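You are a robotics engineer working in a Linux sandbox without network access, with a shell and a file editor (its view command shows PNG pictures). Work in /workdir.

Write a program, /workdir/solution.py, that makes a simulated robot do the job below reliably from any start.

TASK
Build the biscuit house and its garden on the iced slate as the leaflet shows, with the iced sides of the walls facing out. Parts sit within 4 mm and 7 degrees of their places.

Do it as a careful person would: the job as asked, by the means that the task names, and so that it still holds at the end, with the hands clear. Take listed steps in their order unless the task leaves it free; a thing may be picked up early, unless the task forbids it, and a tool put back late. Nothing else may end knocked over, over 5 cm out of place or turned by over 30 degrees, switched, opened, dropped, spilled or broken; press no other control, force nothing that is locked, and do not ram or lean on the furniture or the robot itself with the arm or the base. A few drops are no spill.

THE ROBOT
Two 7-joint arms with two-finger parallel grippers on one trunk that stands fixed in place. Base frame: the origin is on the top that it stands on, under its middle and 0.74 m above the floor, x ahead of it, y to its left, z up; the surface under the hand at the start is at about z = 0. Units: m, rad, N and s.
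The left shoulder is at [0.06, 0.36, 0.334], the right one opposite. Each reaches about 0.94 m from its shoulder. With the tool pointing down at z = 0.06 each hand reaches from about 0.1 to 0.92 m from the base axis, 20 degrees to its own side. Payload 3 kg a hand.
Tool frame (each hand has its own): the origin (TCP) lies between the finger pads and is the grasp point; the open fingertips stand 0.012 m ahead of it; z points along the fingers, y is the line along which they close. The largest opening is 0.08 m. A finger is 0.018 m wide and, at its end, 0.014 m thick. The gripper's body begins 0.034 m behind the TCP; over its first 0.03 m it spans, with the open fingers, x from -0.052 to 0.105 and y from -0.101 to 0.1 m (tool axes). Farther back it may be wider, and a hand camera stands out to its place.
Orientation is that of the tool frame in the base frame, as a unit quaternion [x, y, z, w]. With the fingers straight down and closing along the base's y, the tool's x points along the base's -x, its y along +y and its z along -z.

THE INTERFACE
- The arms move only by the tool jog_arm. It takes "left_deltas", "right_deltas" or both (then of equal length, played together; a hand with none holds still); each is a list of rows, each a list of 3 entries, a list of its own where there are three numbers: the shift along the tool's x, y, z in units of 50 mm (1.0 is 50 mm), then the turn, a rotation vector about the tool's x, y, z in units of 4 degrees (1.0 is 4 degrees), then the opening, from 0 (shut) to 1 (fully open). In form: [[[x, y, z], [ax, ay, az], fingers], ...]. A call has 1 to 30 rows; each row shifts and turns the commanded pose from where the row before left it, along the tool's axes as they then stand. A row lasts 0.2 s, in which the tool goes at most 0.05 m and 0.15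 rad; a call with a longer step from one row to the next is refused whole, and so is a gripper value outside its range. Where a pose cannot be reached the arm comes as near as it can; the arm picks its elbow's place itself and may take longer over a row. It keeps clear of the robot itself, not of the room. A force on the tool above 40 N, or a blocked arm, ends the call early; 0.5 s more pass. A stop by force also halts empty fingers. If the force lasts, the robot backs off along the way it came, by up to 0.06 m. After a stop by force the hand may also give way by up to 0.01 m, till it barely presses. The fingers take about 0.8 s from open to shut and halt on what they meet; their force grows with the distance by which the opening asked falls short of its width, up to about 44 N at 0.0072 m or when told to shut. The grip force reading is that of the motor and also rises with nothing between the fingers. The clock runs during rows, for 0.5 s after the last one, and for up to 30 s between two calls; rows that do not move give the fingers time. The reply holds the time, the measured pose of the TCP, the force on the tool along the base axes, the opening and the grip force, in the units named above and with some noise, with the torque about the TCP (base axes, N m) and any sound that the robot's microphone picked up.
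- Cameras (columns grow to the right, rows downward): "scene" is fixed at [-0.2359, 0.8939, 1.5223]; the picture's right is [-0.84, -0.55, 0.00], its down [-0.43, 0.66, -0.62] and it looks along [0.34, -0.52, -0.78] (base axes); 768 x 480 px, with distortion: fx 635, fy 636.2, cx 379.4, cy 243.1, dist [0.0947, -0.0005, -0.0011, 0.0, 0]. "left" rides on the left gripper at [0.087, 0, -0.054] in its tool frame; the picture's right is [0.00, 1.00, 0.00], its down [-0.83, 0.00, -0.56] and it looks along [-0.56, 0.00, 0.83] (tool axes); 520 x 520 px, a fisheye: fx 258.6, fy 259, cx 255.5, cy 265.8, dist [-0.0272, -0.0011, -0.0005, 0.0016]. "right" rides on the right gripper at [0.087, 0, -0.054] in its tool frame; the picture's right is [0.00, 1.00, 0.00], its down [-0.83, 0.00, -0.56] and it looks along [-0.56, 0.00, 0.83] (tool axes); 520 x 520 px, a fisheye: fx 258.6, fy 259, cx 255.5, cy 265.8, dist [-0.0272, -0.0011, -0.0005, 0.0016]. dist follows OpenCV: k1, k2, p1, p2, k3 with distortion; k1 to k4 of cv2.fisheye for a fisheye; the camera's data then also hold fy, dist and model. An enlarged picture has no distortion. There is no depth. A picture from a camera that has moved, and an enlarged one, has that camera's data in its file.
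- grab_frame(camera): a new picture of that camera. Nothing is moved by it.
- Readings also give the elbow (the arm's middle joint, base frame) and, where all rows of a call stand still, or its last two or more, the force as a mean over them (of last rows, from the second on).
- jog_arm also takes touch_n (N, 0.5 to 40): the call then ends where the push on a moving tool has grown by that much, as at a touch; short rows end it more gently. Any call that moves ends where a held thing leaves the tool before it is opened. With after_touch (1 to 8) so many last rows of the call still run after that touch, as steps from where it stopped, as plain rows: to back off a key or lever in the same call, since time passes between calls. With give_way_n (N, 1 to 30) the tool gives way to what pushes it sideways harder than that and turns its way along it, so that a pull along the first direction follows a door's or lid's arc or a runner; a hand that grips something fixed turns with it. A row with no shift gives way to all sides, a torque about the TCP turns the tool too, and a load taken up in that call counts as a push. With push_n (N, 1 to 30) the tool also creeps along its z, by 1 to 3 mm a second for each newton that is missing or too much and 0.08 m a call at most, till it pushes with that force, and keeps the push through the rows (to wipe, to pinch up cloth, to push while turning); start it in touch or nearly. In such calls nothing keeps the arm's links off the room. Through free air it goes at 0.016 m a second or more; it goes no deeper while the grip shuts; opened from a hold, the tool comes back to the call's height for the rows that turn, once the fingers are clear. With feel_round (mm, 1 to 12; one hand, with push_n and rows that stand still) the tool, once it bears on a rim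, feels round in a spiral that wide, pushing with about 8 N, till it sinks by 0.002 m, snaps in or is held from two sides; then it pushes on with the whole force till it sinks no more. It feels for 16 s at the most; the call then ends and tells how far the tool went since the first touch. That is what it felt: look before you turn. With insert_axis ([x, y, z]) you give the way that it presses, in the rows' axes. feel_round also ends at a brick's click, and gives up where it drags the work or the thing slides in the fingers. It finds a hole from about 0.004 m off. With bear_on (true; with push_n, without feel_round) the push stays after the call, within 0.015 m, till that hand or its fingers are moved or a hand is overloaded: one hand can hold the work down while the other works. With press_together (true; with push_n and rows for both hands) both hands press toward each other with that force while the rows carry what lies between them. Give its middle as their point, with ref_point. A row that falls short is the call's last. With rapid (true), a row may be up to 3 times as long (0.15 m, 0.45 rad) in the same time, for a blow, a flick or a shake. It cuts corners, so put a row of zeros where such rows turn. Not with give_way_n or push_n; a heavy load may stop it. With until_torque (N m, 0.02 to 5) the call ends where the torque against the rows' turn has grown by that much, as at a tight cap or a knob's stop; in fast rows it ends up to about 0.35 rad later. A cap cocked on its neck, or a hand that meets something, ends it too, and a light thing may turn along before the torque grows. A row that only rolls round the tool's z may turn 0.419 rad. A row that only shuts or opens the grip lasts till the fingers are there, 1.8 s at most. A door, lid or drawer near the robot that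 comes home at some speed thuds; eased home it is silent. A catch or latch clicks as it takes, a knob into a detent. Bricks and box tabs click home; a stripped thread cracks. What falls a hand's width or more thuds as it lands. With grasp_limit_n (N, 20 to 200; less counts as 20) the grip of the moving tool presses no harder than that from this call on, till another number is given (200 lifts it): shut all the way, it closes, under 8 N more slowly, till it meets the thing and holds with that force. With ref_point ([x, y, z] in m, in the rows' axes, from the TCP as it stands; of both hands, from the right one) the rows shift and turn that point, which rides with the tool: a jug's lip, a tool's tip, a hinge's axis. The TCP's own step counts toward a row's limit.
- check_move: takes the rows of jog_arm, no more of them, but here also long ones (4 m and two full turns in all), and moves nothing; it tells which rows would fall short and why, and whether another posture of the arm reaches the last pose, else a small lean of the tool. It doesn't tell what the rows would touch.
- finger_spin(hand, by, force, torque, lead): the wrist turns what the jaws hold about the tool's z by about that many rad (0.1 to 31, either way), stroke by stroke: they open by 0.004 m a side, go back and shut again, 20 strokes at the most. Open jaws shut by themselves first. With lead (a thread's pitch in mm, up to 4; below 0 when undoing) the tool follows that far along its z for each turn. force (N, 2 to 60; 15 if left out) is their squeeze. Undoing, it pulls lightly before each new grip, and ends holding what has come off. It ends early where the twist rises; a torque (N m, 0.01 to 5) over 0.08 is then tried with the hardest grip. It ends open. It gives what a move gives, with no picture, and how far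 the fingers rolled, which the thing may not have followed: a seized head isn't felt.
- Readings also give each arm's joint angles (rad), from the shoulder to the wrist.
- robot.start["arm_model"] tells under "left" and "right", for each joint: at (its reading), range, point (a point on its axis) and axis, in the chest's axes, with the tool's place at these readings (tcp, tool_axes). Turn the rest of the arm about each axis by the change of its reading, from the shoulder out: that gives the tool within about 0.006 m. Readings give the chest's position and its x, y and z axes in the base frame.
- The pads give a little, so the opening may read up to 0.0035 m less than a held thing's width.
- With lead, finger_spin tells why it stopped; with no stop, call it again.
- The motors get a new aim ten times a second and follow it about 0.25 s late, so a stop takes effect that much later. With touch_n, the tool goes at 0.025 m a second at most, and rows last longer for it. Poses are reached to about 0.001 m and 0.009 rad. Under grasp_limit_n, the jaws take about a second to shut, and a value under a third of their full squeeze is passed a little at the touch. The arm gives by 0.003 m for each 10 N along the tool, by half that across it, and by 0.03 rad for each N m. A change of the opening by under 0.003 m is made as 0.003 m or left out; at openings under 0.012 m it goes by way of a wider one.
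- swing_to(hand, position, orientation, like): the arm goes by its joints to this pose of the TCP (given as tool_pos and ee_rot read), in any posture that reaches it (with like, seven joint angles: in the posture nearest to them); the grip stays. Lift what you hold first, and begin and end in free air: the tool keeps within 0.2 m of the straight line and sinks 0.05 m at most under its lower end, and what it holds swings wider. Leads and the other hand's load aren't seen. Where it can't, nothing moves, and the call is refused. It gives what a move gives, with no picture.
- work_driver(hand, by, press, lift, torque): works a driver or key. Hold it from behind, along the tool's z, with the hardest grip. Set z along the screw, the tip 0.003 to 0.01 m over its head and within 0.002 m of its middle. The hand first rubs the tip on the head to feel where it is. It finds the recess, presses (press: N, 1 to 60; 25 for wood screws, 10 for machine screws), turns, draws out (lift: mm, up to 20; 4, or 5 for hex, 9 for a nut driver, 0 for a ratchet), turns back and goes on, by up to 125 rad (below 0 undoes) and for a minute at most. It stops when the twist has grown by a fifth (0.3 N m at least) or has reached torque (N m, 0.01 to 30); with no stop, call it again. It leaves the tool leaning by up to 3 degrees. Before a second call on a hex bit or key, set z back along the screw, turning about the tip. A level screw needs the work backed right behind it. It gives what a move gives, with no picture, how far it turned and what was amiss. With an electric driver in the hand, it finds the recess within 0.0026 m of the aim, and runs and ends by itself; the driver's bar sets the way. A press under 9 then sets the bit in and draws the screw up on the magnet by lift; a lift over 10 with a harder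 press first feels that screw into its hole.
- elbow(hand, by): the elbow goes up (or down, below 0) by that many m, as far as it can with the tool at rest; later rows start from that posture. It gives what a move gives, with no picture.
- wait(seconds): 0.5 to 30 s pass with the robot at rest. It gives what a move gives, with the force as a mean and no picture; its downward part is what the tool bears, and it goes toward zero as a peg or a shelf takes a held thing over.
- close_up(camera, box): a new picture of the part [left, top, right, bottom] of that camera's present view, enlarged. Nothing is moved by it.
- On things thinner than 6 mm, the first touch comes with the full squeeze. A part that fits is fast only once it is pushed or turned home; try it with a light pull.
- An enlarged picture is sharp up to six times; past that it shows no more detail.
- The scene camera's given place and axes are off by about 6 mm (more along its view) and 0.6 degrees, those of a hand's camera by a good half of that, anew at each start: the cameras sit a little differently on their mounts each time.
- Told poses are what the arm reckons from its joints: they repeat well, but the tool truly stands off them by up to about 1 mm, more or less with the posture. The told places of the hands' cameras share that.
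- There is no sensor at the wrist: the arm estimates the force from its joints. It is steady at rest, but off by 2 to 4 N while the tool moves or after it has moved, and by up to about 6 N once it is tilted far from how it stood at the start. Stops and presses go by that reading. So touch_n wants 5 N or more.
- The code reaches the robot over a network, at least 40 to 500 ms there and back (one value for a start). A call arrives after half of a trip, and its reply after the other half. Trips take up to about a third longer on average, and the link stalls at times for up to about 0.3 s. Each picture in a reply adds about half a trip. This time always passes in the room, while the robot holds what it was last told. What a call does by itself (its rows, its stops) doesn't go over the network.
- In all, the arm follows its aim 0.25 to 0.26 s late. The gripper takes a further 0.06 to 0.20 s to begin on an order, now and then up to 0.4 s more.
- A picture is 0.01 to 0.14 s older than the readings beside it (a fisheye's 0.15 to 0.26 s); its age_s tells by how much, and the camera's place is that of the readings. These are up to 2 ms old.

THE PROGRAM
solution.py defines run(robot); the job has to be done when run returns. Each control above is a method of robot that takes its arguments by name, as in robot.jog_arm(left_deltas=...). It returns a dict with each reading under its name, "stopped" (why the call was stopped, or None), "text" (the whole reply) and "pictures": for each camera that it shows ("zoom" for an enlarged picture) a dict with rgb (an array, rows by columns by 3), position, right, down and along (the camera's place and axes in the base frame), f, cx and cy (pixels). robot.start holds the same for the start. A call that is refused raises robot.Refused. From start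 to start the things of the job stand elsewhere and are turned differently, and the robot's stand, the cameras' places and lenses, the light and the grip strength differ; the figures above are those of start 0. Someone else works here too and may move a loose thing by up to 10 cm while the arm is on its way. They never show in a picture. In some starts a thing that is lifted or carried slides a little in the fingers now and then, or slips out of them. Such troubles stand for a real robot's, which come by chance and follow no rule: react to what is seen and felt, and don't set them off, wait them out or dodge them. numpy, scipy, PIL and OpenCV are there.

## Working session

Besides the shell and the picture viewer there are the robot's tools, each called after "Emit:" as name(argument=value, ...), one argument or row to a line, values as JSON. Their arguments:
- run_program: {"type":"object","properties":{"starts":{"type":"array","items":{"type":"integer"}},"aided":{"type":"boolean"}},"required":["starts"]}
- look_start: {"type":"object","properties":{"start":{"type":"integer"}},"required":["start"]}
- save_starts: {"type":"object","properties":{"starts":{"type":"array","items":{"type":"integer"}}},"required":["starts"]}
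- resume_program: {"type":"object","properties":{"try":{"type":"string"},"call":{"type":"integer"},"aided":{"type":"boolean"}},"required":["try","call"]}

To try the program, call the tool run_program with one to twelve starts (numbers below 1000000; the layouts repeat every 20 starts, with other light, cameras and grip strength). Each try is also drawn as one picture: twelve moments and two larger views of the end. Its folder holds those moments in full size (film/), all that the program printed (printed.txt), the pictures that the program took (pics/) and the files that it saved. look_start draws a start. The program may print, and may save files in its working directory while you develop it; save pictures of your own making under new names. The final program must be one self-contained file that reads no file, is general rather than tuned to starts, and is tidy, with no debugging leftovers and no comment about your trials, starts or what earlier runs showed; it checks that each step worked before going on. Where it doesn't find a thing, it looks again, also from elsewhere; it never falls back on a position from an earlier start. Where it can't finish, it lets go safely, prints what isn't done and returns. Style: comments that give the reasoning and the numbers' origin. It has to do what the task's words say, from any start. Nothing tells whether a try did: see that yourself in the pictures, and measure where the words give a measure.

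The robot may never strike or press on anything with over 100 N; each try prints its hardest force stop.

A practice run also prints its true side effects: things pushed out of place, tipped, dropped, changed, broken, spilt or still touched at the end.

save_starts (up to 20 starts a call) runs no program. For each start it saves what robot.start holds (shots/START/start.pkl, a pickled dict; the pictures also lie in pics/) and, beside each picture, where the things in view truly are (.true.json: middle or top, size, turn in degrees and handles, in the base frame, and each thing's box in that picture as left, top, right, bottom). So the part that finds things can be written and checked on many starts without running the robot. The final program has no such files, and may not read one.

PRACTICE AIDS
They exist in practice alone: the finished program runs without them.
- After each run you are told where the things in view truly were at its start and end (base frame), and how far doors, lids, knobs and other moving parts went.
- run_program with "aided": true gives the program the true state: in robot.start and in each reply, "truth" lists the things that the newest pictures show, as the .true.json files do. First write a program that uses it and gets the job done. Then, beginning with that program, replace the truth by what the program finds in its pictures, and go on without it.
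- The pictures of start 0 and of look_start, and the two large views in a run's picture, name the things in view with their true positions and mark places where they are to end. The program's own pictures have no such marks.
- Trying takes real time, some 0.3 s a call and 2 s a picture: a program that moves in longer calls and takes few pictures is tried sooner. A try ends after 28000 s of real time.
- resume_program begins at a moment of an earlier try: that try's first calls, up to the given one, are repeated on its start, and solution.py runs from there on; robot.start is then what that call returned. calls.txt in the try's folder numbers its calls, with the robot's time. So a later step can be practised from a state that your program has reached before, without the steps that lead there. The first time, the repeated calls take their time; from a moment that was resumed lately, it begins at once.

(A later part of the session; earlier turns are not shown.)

```bash
cd /workdir; cat src/g_parts.py
```

```text
# ---------------------------------------------------------------- measuring a part

def outline(kind, pose, view):
    """Points, tangents and outward directions of the part's outline in this view, in its own frame."""
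    mesh = kind.mesh
    sight = apply(inv(pose), view.position) - mesh.points
    rim = ((mesh.normals_a * sight).sum(1) > 0) != ((mesh.normals_b * sight).sum(1) > 0)
    return mesh.points[rim], mesh.tangents[rim], (mesh.normals_a + mesh.normals_b)[rim]


def silhouette(kind, pose, view):
    mask = np.zeros(view.rgb.shape[:2], np.uint8)
    corners = view.project(apply(pose, np.concatenate(kind.mesh.faces)))
    corners = np.int32(16 * np.clip(corners, -2000, 2000))
    for face in np.split(corners, np.cumsum([len(f) for f in kind.mesh.faces])[:-1]):
        cv2.fillPoly(mask, [face], 1, shift=4)
    return mask


def match_part(kind, pose, view, reach, solids):
    """Looks for the part's outline within `reach` (m): steps in colour that have its colour inside.
    On a roof it also looks for the piping: bright lines about 2 mm wide."""
    points, tangents, outward = outline(kind, pose, view)
    rim, R, size = len(points), pose[:3, :3].T, view.pixel_size(apply(pose, kind.middle))
    reach = max(1.5, reach / size)
    layers = [np.float32(view.rgb), view.likeness(kind.colours)]
    if kind is ROOF and unit(view.position - pose[:3, 3]) @ pose[:3, 2] > 0.2:
        points, tangents = np.r_[points, ROOF_PIPING[0]], np.r_[tangents, ROOF_PIPING[1]]
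        outward = np.r_[outward, np.cross(ROOF_PIPING[1], Z)]
        fine, broad = (cv2.GaussianBlur(layers[0][..., 2], (0, 0), max(0.5, 0.0005 / size) * k) for k in (1, 3))
        layers.append(fine - broad)
    pixels, normals, offsets, values = profiles(view, np.dstack(layers), apply(pose, points), tangents @ R,
                                                outward @ R, reach)
    own = cv2.blur(values[..., 3], (3, 1))
    inside, outside = np.roll(own, 5, 1), np.roll(own, -5, 1)
    strength = norm(slope(values[..., :3]), axis=2) * inside * (1 - 0.8 * outside) / 2
    strength[rim:] = values[rim:, :, -1] / 3
    seen = view.sees(apply(pose, points), solids)
    seen[:rim] &= sample(silhouette(kind, pose, view), pixels + 2 * normals)[:rim] == 0
    return Matches(view, pose, points[seen], pixels[seen], normals[seen], offsets, strength[seen], reach)


def refine(kind, pose, views, spreads, solids, frame=None):
    """Fits the part's outline in all views; gives its pose and how well they agree with it.
    `spreads` are the shifts and turns to be expected in `frame` (by default at the part's middle)."""
    frame = pose @ shift(*kind.middle) if frame is None else frame
    in_frame, spreads = inv(frame) @ pose, np.array(spreads)
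    six = best_guess([match_part(kind, pose, view, 0.007, solids) for view in views],
                     lambda six: [frame @ nudge(six) @ in_frame] * len(views), spreads)
    for reach in (0.002, 0.0013, 0.001):
        matches = [match_part(kind, frame @ nudge(six) @ in_frame, view, reach, solids) for view in views]
        six = solve(lambda six: np.concatenate([softened(m.misses(frame @ nudge(six) @ in_frame)) for m in matches]),
                    spreads, six)
    pose = frame @ nudge(six) @ in_frame
    return pose, agreement(matches, pose)


def search(kind, poses, shifts, views, solids):
    """Tries each pose at each shift. Gives the best score and pose; a score of 1 means the part's
    colour all along the inside of its outline and nowhere outside."""
    scores, counts = np.zeros((len(poses), len(shifts))), np.zeros((len(poses), 1))
    for view in views:
        middle = apply(poses[0], kind.middle)
        size = view.pixel_size(middle)
        image = cv2.GaussianBlur(view.likeness(kind.colours), (0, 0), max(0.7, 0.001 / size))
        moves = (view.project(middle + shifts) - view.project(middle))[:, None]
        for i, pose in enumerate(poses):
            edge = outline(kind, pose, view)
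            points, tangents, outward = (a[::len(a) // 50 + 1] @ pose[:3, :3].T for a in edge)
            pixels, normals = edge_normals(view, points + pose[:3, 3], tangents, outward)
            seen = view.is_open(pixels) & ~solids.hide(view.position, points + pose[:3, 3])
            pixels, across = pixels[seen] + moves, max(1.5, 0.002 / size) * normals[seen]
            scores[i] += (sample(image, pixels - across) - sample(image, pixels + across)).sum(1)
            counts[i] += seen.sum()
    scores /= np.maximum(counts, 20)
    i, j = np.unravel_index(scores.argmax(), scores.shape)
    return scores[i, j], shift(*shifts[j]) @ poses[i]


def lattice(*axes):
    return np.stack(np.meshgrid(*axes), -1).reshape(-1, 3)


def disc(middle, radius):
    return middle + radius * np.array([X, Y, -X, -Y])


def steps(half, step):
    return np.arange(-half, half + step / 2, step)


def deviation(kind, pose, goal):
    """How far a part's middle is from where it should be, and by what angle it is turned from that."""
    length = norm(apply(pose, kind.middle) - apply(goal, kind.middle))
    if kind.is_round:
        return length, math.acos(min(1.0, pose[:3, 2] @ goal[:3, 2]))
    return length, min(apart(pose, goal @ turn(angle * Z))[1] for angle in kind.turns)


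def quality(kind, pose, agreed, views, solids):
    """0.4 to 0.7 for a part where it is, under 0.3 for any other fit."""
    return agreed * search(kind, [pose], np.zeros((1, 3)), views, solids)[0]


# ---------------------------------------------------------------- finding things on the bench

LAYERS = np.arange(0, 0.13, 0.005)      # a fallen part may lie as high up as on the roof


def evidence(views, colours, heights, known=()):
    """How well all views agree that these colours lie at this height (or at each of several) over each
    spot of the bench. A view counts by the number of its pixels there, and not where it shows a known part."""
    total, weights = np.zeros((2, np.size(heights), *BENCH.shape[:2]), np.float32)
    for view in views:
        unexplained = 1 - sum((silhouette(part.kind, part.pose, view) for part in known), np.uint8(0)).clip(0, 1)
        image = np.dstack(np.broadcast_arrays(view.likeness(colours), np.float32(unexplained)))
        sharpness = (view.lens.focal[0] / ((BENCH - view.position) ** 2).sum(2)) ** 2
        for i, height in enumerate(np.ravel(heights)):
            values, seen = from_above(view, image, height)
            weights[i] += (weight := seen * values[..., 1] * sharpness)
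            total[i] += weight * np.log(0.15 + 0.85 * values[..., 0])
    return np.where(weights > 1, (np.exp(total / np.maximum(weights, 1)) - 0.15) / 0.85, 0).squeeze()


def likely_spots(kind, image, area, count):
    """The poses at which the part's footprint fits that evidence best."""
    def pattern(x, y):
        distance = kind.solids.distance(np.dstack([x, y, 0 * x + kind.slice]))
        inside, ring = distance < 0.0005, (distance > 0.004) & (distance < 0.010)
        return inside / inside.sum() - ring / ring.sum()

    turns = [0.0] if len(kind.turns) > 2 else np.radians(np.arange(0, 180, 4))
    scores, yaws = match_pattern(image, pattern, turns, kind.radius + 0.012)
    scores[~area], spots = 0, []
    while len(spots) < count and scores.max() > 0.1:
        spots.append(best_spot(scores, yaws))
        scores[kind.solids.at(spots[-1]).distance(BENCH + kind.slice * Z) < 0.012] = 0
    return spots


def fallen_poses(kind, volume, area, heights, count):
    """The poses, however tilted, at which the evidence in all LAYERS is high inside the part and low just
    outside its edges. Many random poses are set down on the `heights` of the bench, and the best climb on."""
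    mesh, chance, trials = kind.mesh, np.random.default_rng(0), 9000
    some = chance.choice(len(mesh.points), 80)
    points, outward = mesh.points[some] - kind.middle, unit(mesh.normals_a + mesh.normals_b)[some]
    probes = np.r_[(points - 0.003 * outward) * np.resize([1, 0.6], (80, 1)), points + 0.006 * outward, points]
    cell, volume = np.array([CELL, CELL, LAYERS[1]]), np.dstack(volume).copy()
    inner = np.pad((volume * area[..., None])[1:-1, 1:-1, :-1], [(1, 1), (1, 1), (0, 1)])

    def rest_and_score(turns, middles):
        x, y, z = (np.float32(probes) @ np.float32(np.swapaxes(turns, 1, 2) / cell)
                   + np.float32((middles[:, None] - BENCH[0, 0]) / cell)).T
        spots = np.ravel_multi_index(np.int32([x + 0.5, y + 0.5]), area.shape, "clip")
        lift = (heights.take(spots[160:]) / cell[2] - z[160:]).max(0)
        middles[:, 2] += lift * cell[2]
        cells = spots * len(LAYERS) + np.int32(z + lift + 0.5).clip(0, len(LAYERS) - 1)
        return inner.take(cells[:80]).mean(0) - volume.take(cells[80:160]).mean(0)

    odds = np.float64(inner.ravel()) ** 3 + 1e-12
    middles = BENCH[0, 0] + cell * np.c_[np.unravel_index(chance.choice(odds.size, trials, p=odds / odds.sum()),
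                                                         volume.shape)]
    turns = Rotation.from_quat(chance.normal(size=(trials, 4))).as_matrix()
    scores = rest_and_score(turns, middles)
    for width, kept in zip(np.geomspace(1, 0.08, 14), np.int32(np.geomspace(600, 60, 14))):
        best = np.argsort(-scores)[:kept].repeat(trials // kept)
        turns = Rotation.from_rotvec(0.3 * width * chance.normal(size=(len(best), 3))).as_matrix() @ turns[best]
        middles = middles[best] + 0.008 * width * chance.normal(size=(len(best), 3))
        scores = rest_and_score(turns, middles)
        best = scores.reshape(kept, -1).argmax(1) + np.arange(kept) * (trials // kept)
        turns, middles, scores = turns[best], middles[best], scores[best]
    poses = []
    for i in np.argsort(-scores):
        pose = shift(*middles[i]) @ turn(rotvec_of(turns[i])) @ shift(*-kind.middle)
        if len(poses) < count and not any(is_within(deviation(kind, pose, other), (0.01, 0.3)) for other in poses):
            note("fallen", kind.name, scores[i].round(2), middles[i].round(3), pose[:3, 2].round(2))
            poses.append(pose)
    return poses


def share_of(colours, points, views):
    return np.mean([sample(view.likeness(colours), view.project(points)) * view.sees(points) for view in views])


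def turned(kind, pose, rotvec):
    """The part's pose after a turn about its middle, in its own axes."""
    return pose @ shift(*kind.middle) @ turn(rotvec) @ shift(*-kind.middle)


def slightly_turned(kind, pose):
    degrees = ([0, -15, 15, 30] if kind in STARS else [0, -15, 15] if kind is TIP
               else [0] if kind.is_round else [0, -3, 3, -6, 6])
    return [pose @ turn(radians(angle) * Z) for angle in degrees]


def stances_at(kind, spot, at_step):
    """The ways the part may rest at a spot, as lists of poses: upright first; then, for a loose
    part, lying on its side or (a star) leaning on a board's edge."""
    upright = slightly_turned(kind, raised(spot, kind.rest))
    if not kind.is_loose or kind in STARS and not at_step:
        return [upright]
    if kind.is_round:
        lying = shift(z=kind.mesh.points[:, 0].max()) @ ALONG_X @ shift(*-kind.middle)
        return [upright, [spot @ turn(yaw * Z) @ lying for yaw in around(12)]]
    leaning = [spot @ turn(a * Z) @ shift(z=0.005) @ turn(0.35 * Y) @ turn(-a * Z) for a in around(6)]
    return [upright, [pose for lean in leaning for pose in slightly_turned(kind, lean)]]


def examine(kind, stances, views, solids):
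    """The best fit of this kind of part near any of these stances, as (quality, pose)."""
    middle = apply(stances[0][0], kind.slice * Z)
    views = sorted((v for v in views if v.sees(middle[None])[0]), key=lambda v: v.pixel_size(middle))[:5]
    solids = solids.near(middle, 0.15)
    shifts = lattice(steps(0.009, 0.003), steps(0.009, 0.003), [0])
    best = 0.0, stances[0][0]
    for rank, poses in enumerate(stances if views else []):
        score, pose = search(kind, poses, shifts, views, solids + kind.rack_under(poses[0]))
        for _ in range(0 if kind.is_loose else 2):      # a long part's spot may be far off along it
            score, pose = search(kind, slightly_turned(kind, pose), shifts, views, solids + kind.rack_under(pose))
        if score > max(0.12, 0.8 * best[0]):
            lift, tilt = (0.0005, 0.02) if pose[2, 2] > 0.999 else (0.005, 0.2)
            for _ in range(1 if kind.is_loose or tilt < 0.1 else 2):
                pose, agreed = refine(kind, pose, views, [0.005, 0.005, lift, tilt, tilt, 0.1],
                                      solids + kind.rack_under(pose))
            rating = quality(kind, pose, agreed, views, solids + kind.rack_under(pose)) * (0.9 if rank else 1)
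            best = max(best, (rating, pose), key=lambda fit: fit[0])
    return best


def decoration(part, views, solids):
    """The shares of icing and of red on a biscuit's front (first row) and back, and the icing's mean
    height over a wall's middle."""
    x, z = (a.ravel() for a in np.meshgrid(steps(0.033, 0.001), steps(0.018, 0.001)))
    rows = []
    for side in (-1, 1):
        points = apply(part.pose, WALL.middle + np.c_[x, np.full(x.size, side * 0.004), z])
        totals = np.array([0, 0, 0, 100.0])
        for view in views:
            facing = unit(view.position - part.middle) @ part.pose[:3, 1] * side
            if facing > 0.15:
                seen = view.sees(points, solids)
                white, red = (sample(view.likeness(name), view.project(points)) * seen for name in ("sugar", "red"))
                weight = facing * (0.001 / view.pixel_size(part.middle)) ** 2
                totals += weight * np.array([white.sum(), red.sum(), white @ z, seen.sum()])
        rows.append(totals[:3] / [totals[3], totals[3], totals[0] + 1])
    return np.hsplit(np.array(rows), [2])


def find_boards(views):
    """The two boards that the parts come on, by their paler wood."""
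    def pattern(x, y):
        inside = within(x, y, BOARD_HALF) & ~within(x, y, BOARD_HALF, -0.015)
        band = within(x, y, BOARD_HALF, 0.015) & ~within(x, y, BOARD_HALF)
        return inside / inside.sum() - band / band.sum()

    paler = evidence(views, "board", BOARD_TOP) - evidence(views, "table", BOARD_TOP)
    scores, yaws = match_pattern(paler, pattern, np.radians(np.arange(0, 180, 1.5)), 0.215)
    return [best_spot(np.where(side * BENCH[..., 1] > 0, scores, -1), yaws) for side in (1, -1)]


def find_table_edges(views, boards):
    """The y at which the table's wood ends, going outwards from the left and from the right board."""
    xs, ys = BENCH[:, 0, 0], BENCH[0, :, 1]
    is_wood = np.median(evidence(views, "table board wafer biscuit", 0.0)[(0.15 < xs) & (xs < 0.5)], 0) > 0.25
    return [side * np.min(side * ys[~is_wood & (side * (ys - board[1, 3]) > BOARD_HALF[1] + 0.03)], initial=0.66)
            for side, board in zip((1, -1), boards)]


# ---------------------------------------------------------------- what stands where

class Part:
    def __init__(self, kind, pose):
        self.kind, self.pose = kind, pose
        self.place = None       # set once it sits at its place on the slate

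    @property
    def middle(self):
        return apply(self.pose, self.kind.middle)

    @property
    def solids(self):
        return self.kind.solids.at(self.pose)

    @property
    def is_upright(self):
        return is_upright(self.pose)


def furniture(far, right):
    """The fixed things round the bench, measured from the boards' far edge and the table's right one."""
    return union([
        box((-1, 1), (-1, -0.009), (0, 0.109)), box((-1, 1), (-1, -0.07), (0, 0.28)),     # counter, things on it
        box((0.20, 1), (-1, 0.17), (0, 2)),                                               # wall
        box((0, 1), (-1, 0), (0.54, 2)), box((0.06, 1), (-1, -0.05), (0.42, 2)),          # shelves, brackets
        box((0.05, 0.25), (0.09, 0.24), (0, 0.045)), box((0.09, 0.25), (0.24, 0.33), (0, 0.045)),     # cloth
        box((0.010, 0.25), (0.33, 0.62), (0, 0.085)),                                     # basket
        box((0, 0.1), (0.62, 1.07), (0, 0.305)).at(shift(0.035) @ turn(radians(31) * Y))  # leaflet
    ]).at(shift(far, right))


class Scene:
    """All that is known to stand on and round the bench."""

    def __init__(self, arms):
        # The arms' columns are 0.085 in radius, and the robot keeps its hands 0.025 away from them.
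        self.columns = MAST + union(post(0.108, (0, 0.4)).at(shift(*arm.kinematics.shoulder[:2])) for arm in arms)
        self.slate, self.boards, self.racks, self.parts = None, [], Solids(), []
        self.first_views, self.first_solids = [], Solids()
        self.dead_ends = []     # the poses that an arm has failed to reach, each with that arm
        self.area = self.left_edge = None       # the spots of the bench where a part may lie, and its end
        # Until the bench has been seen, the hands stay high and away from its far side and its right.
        self.room = union([box((0, 1.2), 1.2, (-0.1, 0.13)), box((0.58, 1.2), 1.2, (0, 0.27)),
                           box(1.2, (-1.2, -0.54), (0, 0.28)), box((0.65, 1.2), (-1.2, -0.30), (0, 2)),
                           box((0.45, 1.2), (-1.2, -0.50), (0.54, 2))])

    def read_bench(self, views):
        self.boards = find_boards(views)
        self.left_edge, right = find_table_edges(views, self.boards)
        self.room = furniture(max(board[0, 3] for board in self.boards) + BOARD_HALF[0], right)
        self.area = (self.room + self.columns.grown(-0.02)).distance(BENCH + 0.02 * Z) > 0
        self.area &= BENCH[..., 1] < self.left_edge
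        self.room += box(1.2, 1.2, (-0.1, 0))

    def set_slate(self, pose):
        """What is built moves with the slate."""
        for part in self.parts:
            if part.place:
                part.pose = pose @ inv(self.slate) @ part.pose
        self.slate = pose

    def solids(self, without=None):
        """Everything but the part in a hand and the one given."""
        return union([self.room, self.racks] + [box(*BOARD_HALF, (0, BOARD_TOP)).at(b) for b in self.boards]
                     + ([] if self.slate is None else [SLATE_SOLIDS.at(self.slate)]) + [self.part_solids(without)])

    def part_solids(self, without=None):
        return union(part.solids for part in self.parts if part is not without)

    def trunk(self):
        """The stick, once it stands in its socket."""
        return next((part for part in self.parts if part.place and part.kind is STICK), None)

    def floor(self, points):
        """The height of table, board or icing under a point, or under each of several."""
        tops = [(board, BOARD_HALF, BOARD_TOP) for board in self.boards] + [(self.slate, ICING_HALF, ICING_TOP)]
        return np.max([top * within(*apply(inv(pose), points).T[:2], half) for pose, half, top in tops], 0)

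    def lay(self, part, pose):
        """Takes a measured pose. A tilt of a few degrees is noise or play in a rack, and so are a few
        millimetres between it and the floor. Of all poses that look the same, a part gets the most upright
        one; if it is round and lies, the one with a level y axis, to be gripped along that."""
        kind = part.kind
        if kind is ROLL:
            pose = turned(kind, pose, -math.atan2(pose[2, 1], pose[2, 2]) * X)
        elif kind in STARS + [STICK] and pose[2, 2] < -0.1:
            pose = turned(kind, pose, pi * X)
        part.pose = pose
        if part.is_upright:
            part.pose = planar(*part.middle, yaw_of(pose)) @ shift(*-kind.middle)
        elif kind.is_round:
            part.pose = pose @ turn(math.atan2(pose[2, 1], pose[2, 0]) * Z)
        points = apply(part.pose, kind.mesh.points)
        over = (points[:, 2] - np.minimum(self.floor(points), self.floor(part.middle))).min()
        if over < 0.003 or abs(over - kind.rest) < 0.003:
            part.pose = raised(part.pose, kind.rest * (over >= 0.003) - over)

    def free_spots(self, part):
        """Level spots on the bench with the most room round them, where both hands work at ease.
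        A wall or gable is too large for those; across a pair of rails, its edges are free all round."""
        solids, spots = self.solids(without=part) + self.columns, []
        if part.kind in PANELS:
            racks = self.racks.only((self.racks.halves == WALL.rack.halves).all(1))
            return sorted(racks.poses[:, :3, 3] + racks.halves * Z, key=lambda top: -solids.above(0.05).distance(top))
        radius = norm((apply(part.pose, part.kind.mesh.points) - part.middle)[:, :2], axis=1).max() + 0.015
        for point in lattice(np.arange(0.21, 0.47, 0.02), np.arange(-0.52, 0.53, 0.02), [0.0]):
            floors = set(self.floor(disc(point, radius)))
            point[2] = max(floors)
            low, high = solids.above(point[2] + 0.002).distance(point + np.outer([0.004, 0.06], Z))
            if len(floors) == 1 and point[2] < ICING_TOP and low > radius and point[1] + 2 * radius < self.left_edge:
                spots.append((min(low, 0.07) + min(high, 0.15), tuple(point)))
        best = []
        for _, point in sorted(spots, reverse=True):
            if all(math.dist(point, other) > 0.07 for other in best):
                best.append(point)
        return best

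    def likely_stances(self, kinds, views):
        """Where the colours seen on the bench suggest these parts, as (kind, stances)."""
        maps = {}
        for kind in dict.fromkeys(kinds):
            key = kind.colours, kind.slice + kind.rest + (BOARD_TOP / 2 if kind.is_loose else BOARD_TOP)
            if key not in maps:
                maps[key] = evidence(views, *key, [p for p in self.parts if p.kind.colours == kind.colours])
            # Any dark speck resembles the thin stick, while nothing else is as green as a star.
            count = sum(k.colours == kind.colours for k in kinds) + (15 if kind is STICK else 1 if kind in STARS else 3)
            for spot in likely_spots(kind, maps[key], self.area, count):
                at_step = len(set(self.floor(disc(spot[:3, 3], kind.radius + 0.006)))) > 1
                yield kind, stances_at(kind, raised(spot, self.floor(spot[:3, 3])), at_step)

    def fallen_stances(self, kinds, views):
        """The same for parts that may lie in any way, even on other things."""
        heights = self.floor(BENCH).T.copy()
        skin = (self.racks + SLATE_SOLIDS.at(self.slate) + self.part_solids()).grown(-0.001).skin(0.002)
        np.maximum.at(heights.ravel(), np.ravel_multi_index(np.int32((skin - BENCH[0, 0]) / CELL + 0.5).T[:2],
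                                                           heights.shape, "clip"), skin[:, 2])
        for kind in dict.fromkeys(kinds):
            for pose in fallen_poses(kind, evidence(views, kind.colours, LAYERS, self.parts), self.area, heights, 6):
                sides = [pose, turned(kind, pose, pi * Y)]
                if kind is ROOF:        # only its knob tells which side is which
                    sides = [max(sides, key=lambda side: share_of("red", apply(side, [KNOB * Z]), views))]
                yield kind, [[side] for side in sides[:2 if kind is FENCE else 1]]

    def remember(self, views):
        """Keeps what the bench was like before anything was taken: each upright part stood in its rack."""
        self.first_views, self.first_solids = views, self.part_solids()
        self.racks = union(part.kind.rack_under(part.pose) for part in self.parts
                           if self.floor(part.middle) == BOARD_TOP)

    def is_background(self, part):
        """Whether the first views show something like this already, at a spot where no part was then."""
        views = [view for view in self.first_views if view.sees(part.middle[None])[0]]
        return (self.first_solids.distance(part.middle) > 0.01
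                and search(part.kind, [part.pose], lattice(*[steps(0.002, 0.002)] * 3), views, self.first_solids)[0] > 0.3)

    def find(self, kinds, candidates, views, least):
        """Adds as many of these parts as it finds with at least this quality; a kind may come twice.
        The best fits choose first, so that no wall is taken for a piece of a gable, nor a small
        star for a large one."""
        taken = self.part_solids()
        fits = [(*examine(kind, stances, views, taken), kind) for kind, stances in candidates if kind in kinds]
        fits = [(rating / (1 + self.is_background(Part(kind, pose))), pose, kind) for rating, pose, kind in fits
                if rating > least]
        found, missing = [], list(kinds)
        for rating, pose, kind in sorted(fits, key=lambda fit: -fit[0]):
            part = Part(kind, pose)
            # Any edge of a roof would pass for the stick.
            roofs = union(other.solids for other in self.parts if (kind, other.kind) == (STICK, ROOF)).grown(0.008)
            is_new = kind in missing and (self.part_solids(self.trunk()) + roofs).distance(part.middle) > 0.003
            note("fit", kind.name, round(rating, 2), pose[:3, 3].round(4), is_new and rating > least)
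            if is_new and rating > least:
                self.lay(part, pose)
                found.append(part)
                missing.remove(kind)
                self.parts.append(part)
        return found
```

```bash
cd /workdir; cat src/i_grasps.py
```

```text
# ---------------------------------------------------------------- choosing a grasp

APPROACH = 0.06         # the hand looks at a part from so far above its grasp
FINGER_ROOMS = (0.005, 0.0), (0.003, 1.0)   # between an open pad and the part on the way to it, and its cost
RELEASE_ROOM = 0.004    # the same, after letting go
# A hand that takes a part from the other comes from so far away, so wide open, and no nearer to it than this.
STAND_OFF, TAKING_GAP, HAND_ROOM = 0.08, 0.03, 0.018


def backed_off(tool, distance):
    """The tool lifted as steeply as it can be without moving along the line on which it closes."""
    return shift(*distance * unit(Z - tool[2, 1] * tool[:3, 1])) @ tool


def fingertip_depth(tool):
    """How far the lowest corner of a fingertip lies under the middle of the pads."""
    return -(PAD_END - PAD_MIDDLE) * tool[2, 2] + 0.009 * abs(tool[2, 0])


def slant_cost(tool):
    return 0.75 * math.acos(np.clip(-tool[2, 2], -1, 1)) ** 2 + 0.5 * tool[2, 1] ** 2


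def grasps(part, grips):
    """The tool's poses in the part's frame, each with the width there and a cost for its slant."""
    kind, lies = part.kind, part.pose[2, 2] < 0.7
    floor = apply(part.pose, kind.mesh.points)[:, 2].min()
    for frame, width, cost in grips:
        for lean in np.radians(np.arange(-110, 120, 10)) if lies else kind.leans:
            pads = part.pose @ frame @ tool_down(0, lean)
            if not lies:    # a slanting fingertip reaches lower by its corner, so the grasp moves up
                pads = backed_off(pads, fingertip_depth(tool_down(0, lean)) - (PAD_END - PAD_MIDDLE))
            if pads[2, 2] < -0.5 and abs(pads[2, 1]) < 0.6:
                # The fingertips stay 2 mm off the floor. Beside a step they reach only 3 mm past the grip.
                least, most = max(0, floor + 0.002 - pads[2, 3] + fingertip_depth(pads)), fingertip_depth(pads) - 0.003
                for extra, rise in enumerate([least, most] if lies and most > least else [least]):
                    yield (inv(part.pose) @ backed_off(pads, rise) @ shift(z=-PAD_MIDDLE), width,
                           cost + extra + slant_cost(pads))


def face_holds(kind):
    """A biscuit is taken by its faces, 13 mm in from any long edge. Each hold is a frame at the lowest
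    corner of the fingertips, with z out of the biscuit, then the tool's lean, the width and a cost."""
    corners = kind.mesh.faces[1] * [1, 0, 1]
    for a, b in zip(corners, np.roll(corners, -1, 0)):
        for share, lean in itertools.product((0.25, 0.5, 0.75) if norm(b - a) > 0.03 else (), range(-30, 45, 15)):
            edge = shift(*a + share * (b - a)) @ turn(math.atan2(b[2] - a[2], a[0] - b[0]) * Y)
            yield edge @ shift(z=-0.0135), lean, 0.006, abs(share - 0.5)


def edge_holds(face):
    """A wall is taken from over this face, 3 to 7 mm down its long edges; the tool may be tilted."""
    half = WALL.middle[2]
    for x, tilt, lean, depth in itertools.product(np.linspace(-0.036, 0.036, 6), np.radians([0, -7, 7, -15, 15]),
                                                  (0, -7, 7, -15, 15, -30, 30, -45, 45), (0.007, 0.0045, 0.003)):
        yield (shift(x, 0, half) @ face @ turn(tilt * X) @ shift(z=0.003 - depth - half * abs(tilt)), lean, 2 * half,
               4 * abs(tilt) + 4 * shortfall(depth, 0.007))


def hook_holds(face):
    """Between its foot and its slope a gable is a wedge, which the pads would squeeze out. So they take
    one of its hooks, with their sides 2 mm off the slope; the tool may lean over the gable."""
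    for end, lean, depth in itertools.product((1, -1), (0, 10, 20, 30), (0.007, 0.0045)):
        hook = shift(end * HOOK_ROOT[0], 0, HOOK_ROOT[1]) @ turn(end * (ROOF_PITCH - pi / 2) * Y) @ face
        out = 0.002 + depth * math.tan(radians(lean)) + (turn(radians(lean) * Y) @ shift(0.009, 0, PAD_MIDDLE - PAD_END))[0, 3]
        yield hook @ shift(end * out, 0, 0.003 - depth), -end * lean, HOOK_WIDTH, 4 * shortfall(depth, 0.007)


def rim_grasps(part):
    """The grasps for a wall or gable that has fallen."""
    face = turn(-math.copysign(pi / 2, part.pose[2, 1]) * X)
    options = [*face_holds(part.kind), *(edge_holds if part.kind is WALL else hook_holds)(face)]
    for (frame, lean, width, cost), heading in itertools.product(options, around(2)):
        slant = turn(radians(lean) * Y) @ tool_down(heading)
        grasp = frame @ raised(slant, fingertip_depth(slant)) @ shift(z=-PAD_MIDDLE)
        if (part.pose @ grasp)[2, 2] < -0.6:
            yield grasp, width, cost + slant_cost(part.pose @ grasp) + radians(abs(lean))


def any_grasps(part):
    return rim_grasps(part) if part.kind in PANELS and not part.is_upright else grasps(part, part.kind.grips)


def lying_flat(part):
    """The part's pose after its flat side, if it is a fallen panel, has been turned level."""
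    normal = part.pose[:3, 1] * np.sign(part.pose[2, 1])
    tilt = unit(np.cross(normal, Z)) * math.acos(min(1.0, normal[2])) * (part.kind in PANELS)
    return turned(part.kind, part.pose, tilt @ part.pose[:3, :3])


def crowding(tools, gap, solids, own=Solids()):
    """What it costs to have the hand at these poses among the solids; infinite if it would touch.
    `own` is the part that lies between the fingers."""
    solids, cost = solids.near(tools[-1][:3, 3], 0.22), 0.0
    for skin, things, least, wanted in ((finger_skin(round(gap, 3)), solids, 0.001, 0.005),
                                        (BODY_SKIN, solids + own, 0.003, 0.015)):
        gaps = np.inf
        for tool in tools[::-1]:
            gaps = np.minimum(gaps, things.distances(apply(tool, skin)).min(1) - least)
            if gaps.min() < 0:
                return np.inf
        cost += shortfall(gaps, wanted).sum()
    return cost


def column(scene, arm, tools, solids):
    """The cost and the postures for going down through these poses from above. It costs more where
    this arm has failed before, and on the other arm's side of the bench, since that one has to make way."""
    cost = max(0.0, -arm.side * tools[-1][1, 3] - 0.1) + sum(
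        3 for failed, end in scene.dead_ends for tool in tools
        if failed is arm and is_within(apart(tool, end), (0.015, radians(18))))
    for extra, height in enumerate((TRAVEL_HEIGHT, LOW_TRAVEL_HEIGHT)):
        top = raised(tools[0], max(0.03, height - tools[0][2, 3]))
        chain = posture_chain(arm, [top] + tools, solids, arm.other.bodies(PARKING[-1]))
        if chain:
            return cost + chain[0] + 0.5 * extra, chain[1]
    return np.inf, None


class Plan:
    """Which arm takes a part how, and its postures, from the top down, at both ends of the move."""

    def __init__(self, arm, grasp, width, opening, taking, putting=None, sequel=None):
        self.arm, self.grasp, self.width, self.opening = arm, grasp, width, opening
        self.taking, self.putting, self.cost = taking, putting, None
        self.sequel = sequel        # the other arm's plan, if the part is handed over


def cheapest(choices):
    """The best plan, or None. A choice is a cost with either a plan or further choices, whose costs
    add to it. The cheapest one is always followed up first, so most are never worked out."""
    heap, order = [(0.0, 0, choices)], itertools.count(1)
    while heap:
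        cost, _, choice = heapq.heappop(heap)
        if isinstance(choice, Plan):
            choice.cost = cost
            return choice
        for extra, further in choice:
            if np.isfinite(extra):
                heapq.heappush(heap, (cost + extra, next(order), further))
    return None


def doubt(failures, arm, grasp):
    """An arm's grasp that has failed before is chosen less readily."""
    return sum(a is arm and is_within(apart(g, grasp), (0.006, radians(15))) for a, g in failures)


def holds(options):
    """Each grasp with each opening that the fingers may have on their way to it."""
    return ((cost + extra, (grasp, width, min(width + 2 * room, MAX_GAP)))
            for grasp, width, cost in options for room, extra in FINGER_ROOMS)


def plan_move(scene, arms, part, way, failures=(), options=None, held=None):
    """The best plan to take the part and bring it along this way (in the base frame), or None.
    If it is `held` already (grasp and width), only the putting down is planned. With `options` for
    the grasp, the move doesn't turn the part."""
    strays = union(other.solids for other in scene.parts if other is not part and not other.place)
    if any(strays.distance(apply(pose, part.kind.skin)).min() < 0 for pose in way):
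        return None
    solids, fixed, known = scene.solids(without=part) + scene.columns, scene.solids() + MAST, {}

    def once(function, *arguments, key):
        """Turning a round part at its place leads to the same poses again and again."""
        key = function, key[0], (key[1].round(4) + 0).tobytes()
        if key not in known:
            known[key] = function(*arguments)
        return known[key]

    def room_to_take(grasp, width, opening):
        taking = [backed_off(part.pose @ grasp, distance) for distance in (APPROACH, 0.025, 0)]
        yield crowding(taking[1:], opening, solids, part.solids), room_to_put(grasp, width, opening, taking[::2])

    def room_to_put(grasp, width, opening=None, taking=None):
        for angle in [0.0] if options else part.kind.turns:
            putting = [pose @ turn(angle * Z) @ grasp for pose in way]
            cost = slant_cost(putting[-1]) + once(crowding, [backed_off(putting[-1], 0.025)] + putting[1:],
                                                  width + 2 * RELEASE_ROOM, solids, key=(None, putting[-1]))
            for arm in arms:
                yield (cost + doubt(failures, arm, grasp),
                       postures(arm, grasp, width, opening, taking, [putting[0], putting[-1]]))

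    def postures(arm, grasp, width, opening, taking, putting):
        cost, first = once(column, scene, arm, taking, fixed, key=(arm, taking[-1])) if taking else (0.0, None)
        if np.isfinite(cost):
            extra, second = once(column, scene, arm, putting, fixed, key=(arm, putting[-1]))
            yield cost + extra, Plan(arm, grasp, width, opening, first, second)

    return cheapest(room_to_put(*held) if held else
                    ((cost, room_to_take(*hold)) for cost, hold in holds(options or grasps(part, part.kind.grips))))


def plan_handover(scene, arms, part, way, failures):
    """For a fallen wall or gable: the plan by which one hand picks it up (unless it has done so) and
    offers it to the other, whose sequel brings it along this way. Or None."""
    kind, solids, fixed = part.kind, scene.solids(without=part) + scene.columns, scene.solids() + MAST
    sequels = [plan for grasp, width, _ in grasps(Part(kind, np.eye(4)), kind.grips) for arm in arms
               if not arm.load and (plan := plan_move(scene, [arm], part, way, held=(grasp, width)))]
    skins = np.array([apply(plan.grasp, np.r_[BODY_SKIN[::3], finger_skin(TAKING_GAP, 0.01)]) for plan in sequels])

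    def room_to_take(grasp, width, opening):
        taking = [backed_off(part.pose @ grasp, distance) for distance in (APPROACH, 0.025, 0)]
        yield crowding(taking[1:], opening, solids, part.solids), partners((grasp, width, opening), taking[::2])

    def partners(hold, taking=None):
        gaps = (HAND_BODY + fingers(hold[2])).at(hold[0]).distance(skins).min(1) - HAND_ROOM
        costs = np.where(gaps > 0, 2 * shortfall(gaps, 0.02) + [plan.cost / 2 for plan in sequels], np.inf)
        for i in np.argsort(costs)[:4]:
            yield costs[i] + doubt(failures, sequels[i].arm.other, hold[0]), postures(hold, taking, sequels[i])

    def postures(hold, taking, sequel):
        giver = sequel.arm.other
        cost, first = column(scene, giver, taking, fixed) if taking else (0.0, None)
        # The hands meet like a V, each with its wrist towards its own side.
        a, b, vee = hold[0][:3, 2], sequel.grasp[:3, 2], shift(*kind.middle)
        vee[:3, :3] = np.c_[unit(b - a), unit(np.cross(b, a)), -unit(a + b)]
        for x, y, yaw in itertools.product((0.36, 0.44), (0, -0.15, 0.15), np.radians([0, -30, 30, -60, 60])):
            pose = planar(x, y, TRAVEL_HEIGHT, giver.side * pi / 2 + yaw) @ inv(vee)
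            yield (cost + abs(y) + abs(yaw)) / 2, meeting(Plan(giver, *hold, first), sequel, pose)

    def meeting(plan, sequel, pose):
        giver, taker, away = plan.arm, sequel.arm, shift(z=-STAND_OFF)
        offering = posture_chain(giver, [pose @ plan.grasp, pose @ plan.grasp @ away], fixed, taker.bodies(PARKING[-1]))
        taking = offering and posture_chain(taker, [pose @ sequel.grasp @ away, pose @ sequel.grasp], fixed,
                                            giver.bodies(offering[1][0]).beyond((pose @ plan.grasp)[:3, 3], 0.13))
        if taking and min(clearance(giver, offering[1], fixed).min(), clearance(taker, taking[1], fixed).min()) > 0.03:
            plan.putting = offering[1]
            plan.sequel = Plan(taker, sequel.grasp, sequel.width, TAKING_GAP, taking[1], sequel.putting)
            yield (offering[0] + taking[0]) / 4, plan

    if not sequels:
        return None
    for arm in arms:
        if arm.load:
            return cheapest(partners((arm.grasp, arm.gap, arm.gap + 2 * RELEASE_ROOM)))
    # Only a hand whose palm is off the biscuit's middle leaves room for the other.
    return cheapest((cost, room_to_take(*hold)) for cost, hold in holds(rim_grasps(part))
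                    if abs(apply(hold[0], -0.06 * Z)[0]) > 0.04 or hold[0][2, 2] > 0.5)


def plan_shove(scene, arms, part):
    """For a part that lies where no hand fits round it: a plan to move it into the open with a
    fingertip, and the shift. The fingertip pushes from behind, as deep as the plan's width says, or
    (width 0) draws a flat part by its top. The hand slants so that the rest of it stays clear."""
    others, fixed, radius = scene.solids(without=part), scene.solids() + MAST, part.kind.radius
    solids, points = (others + scene.columns).near(part.middle, 0.35), apply(part.pose, part.kind.mesh.points)
    # A board on whose edge the part leans is no obstacle: it slides up there.
    low = solids.above(max(points[:, 2].min(), scene.floor(points).max()) + 0.002)
    tall = (others + MAST).above(0.06)
    normal = part.pose[:3, 2] if part.kind in STARS else part.pose[:3, 1] * (part.kind in (*PANELS, FENCE))
    flat = Part(part.kind, lying_flat(part))
    options = [(grasp, width) for grasp, width, cost in any_grasps(flat) if cost < 1.8]
    if not options:
        return None, None
    hands = np.array([apply(flat.pose @ grasp, np.r_[COARSE_BODY_SKIN, finger_skin(round(width + 0.006, 3), 0.05)])
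                      for grasp, width in options[::len(options) // 60 + 1]])
    slants = []     # each with its lowest corner at the origin; a square fingertip pushes straightest
    for heading, lean, tilt in itertools.product(around(24), (0, 15, 30, 40, 50), range(-40, 50, 10)):
        slant, gap = tool_down(heading, radians(lean)) @ turn(radians(tilt) * X), MAX_GAP * bool(tilt)
        corners = apply(slant, finger_skin(gap))
        lowest = corners[corners[:, 2].argmin()]
        slants.append((shift(*-lowest) @ slant, gap, corners - lowest, slant_cost(slant) + abs(math.sin(2 * heading)) / 3))

    def openness(step):
        """Beyond 0.2 from the arms' columns, 0.11 from other tall things and 0.03 from low ones, a hand is
        free. It counts most if some grasps would fit."""
        over = part.middle + step + 0.06 * Z
        return (min(0.2, scene.columns.distance(over)) + min(0.11, tall.distance(over))
                + min(0.03, low.distance(points + step).min())
                + 0.2 * np.sqrt(np.mean(low.distance(hands + step).min(1) > 0.003)))

    def gain(step):
        gaps = np.array([low.distances(points + share * step).min(1) for share in np.linspace(0, 1, 12)])
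        end = part.middle + step
        if (gaps < np.minimum(gaps[0], 0.002) - 0.001).any() or end[1] + 2 * radius > scene.left_edge:
            return 0.0
        return openness(step) - at_first - 0.3 * norm(step) - 0.04 * (scene.floor(end) < scene.floor(part.middle))

    def spots(step):
        forward = unit(step)
        along, aside = ((points - part.middle) @ axis for axis in (forward, np.cross(Z, forward)))
        for side in (0, 1, -1):
            # Pressed ahead of its middle, a part trails behind the fingertip instead of swerving.
            for ahead in (0.4, 0.6) if abs(normal[2]) > 0.95 else ():
                offset = apply(turn(0.8 * side * Z), ahead * min(along.max(), aside.max()) * forward)
                top = ((points - part.middle) @ normal).max() - offset @ normal / normal[2]
                yield ahead + abs(side) / 2, touches(step, part.middle + offset + top * Z, 0)
            if (strip := np.abs(aside - 0.3 * side * radius) < 0.005).any():
                rear = points[strip & (along < along[strip].min() + 0.004)]
                for depth in (0.012, 0.006, 0.004):
                    spot = np.r_[rear[:, :2].mean(0), rear[:, 2].max()] - 0.007 * forward
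                    yield 10 * norm(step) + abs(side) + shortfall(depth, 0.012), touches(step, spot, depth)

    def touches(step, spot, depth):
        frame = planar(*spot, math.atan2(step[1], step[0]))
        for slant, gap, corners, cost in slants if solids.distance(spot - depth * Z) > 0.001 else ():
            tip = corners[corners[:, 2] < depth + 0.0005]
            x, y, _ = tip[tip[:, 0] > tip[:, 0].max() - 0.001].mean(0) if depth else tip.mean(0)
            yield cost, room(frame @ shift(-x, -y, -depth) @ slant, step, depth, gap)

    def room(tool, step, depth, gap):
        tools = [raised(tool, APPROACH)] + [shift(*share * step) @ tool for share in np.linspace(0, 1, 8)]
        if solids.distance(apply(tool, COARSE_BODY_SKIN)).min() > 0.003 \
                and part.solids.distance(apply(tool, finger_skin(gap))).min() > (0.002 if depth else -0.002):
            yield crowding(tools, gap, solids), postures(tools[:2] + tools[-1:], depth, gap)

    def postures(tools, depth, gap):
        for arm in arms:
            cost, chain = column(scene, arm, tools, fixed)
            yield cost, Plan(arm, inv(part.pose) @ tools[1], depth, gap, chain)

    at_first = openness(np.zeros(3))
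    ways = [step for length in (0.03, 0.06, 0.10, 0.15)
            for step in sorted((length * level(heading) for heading in around(24)), key=gain)[-3:]]
    for step in sorted(ways, key=gain, reverse=True):
        if gain(step) > 0.005 and (plan := cheapest(spots(step))):
            return plan, step
    return None, None
```

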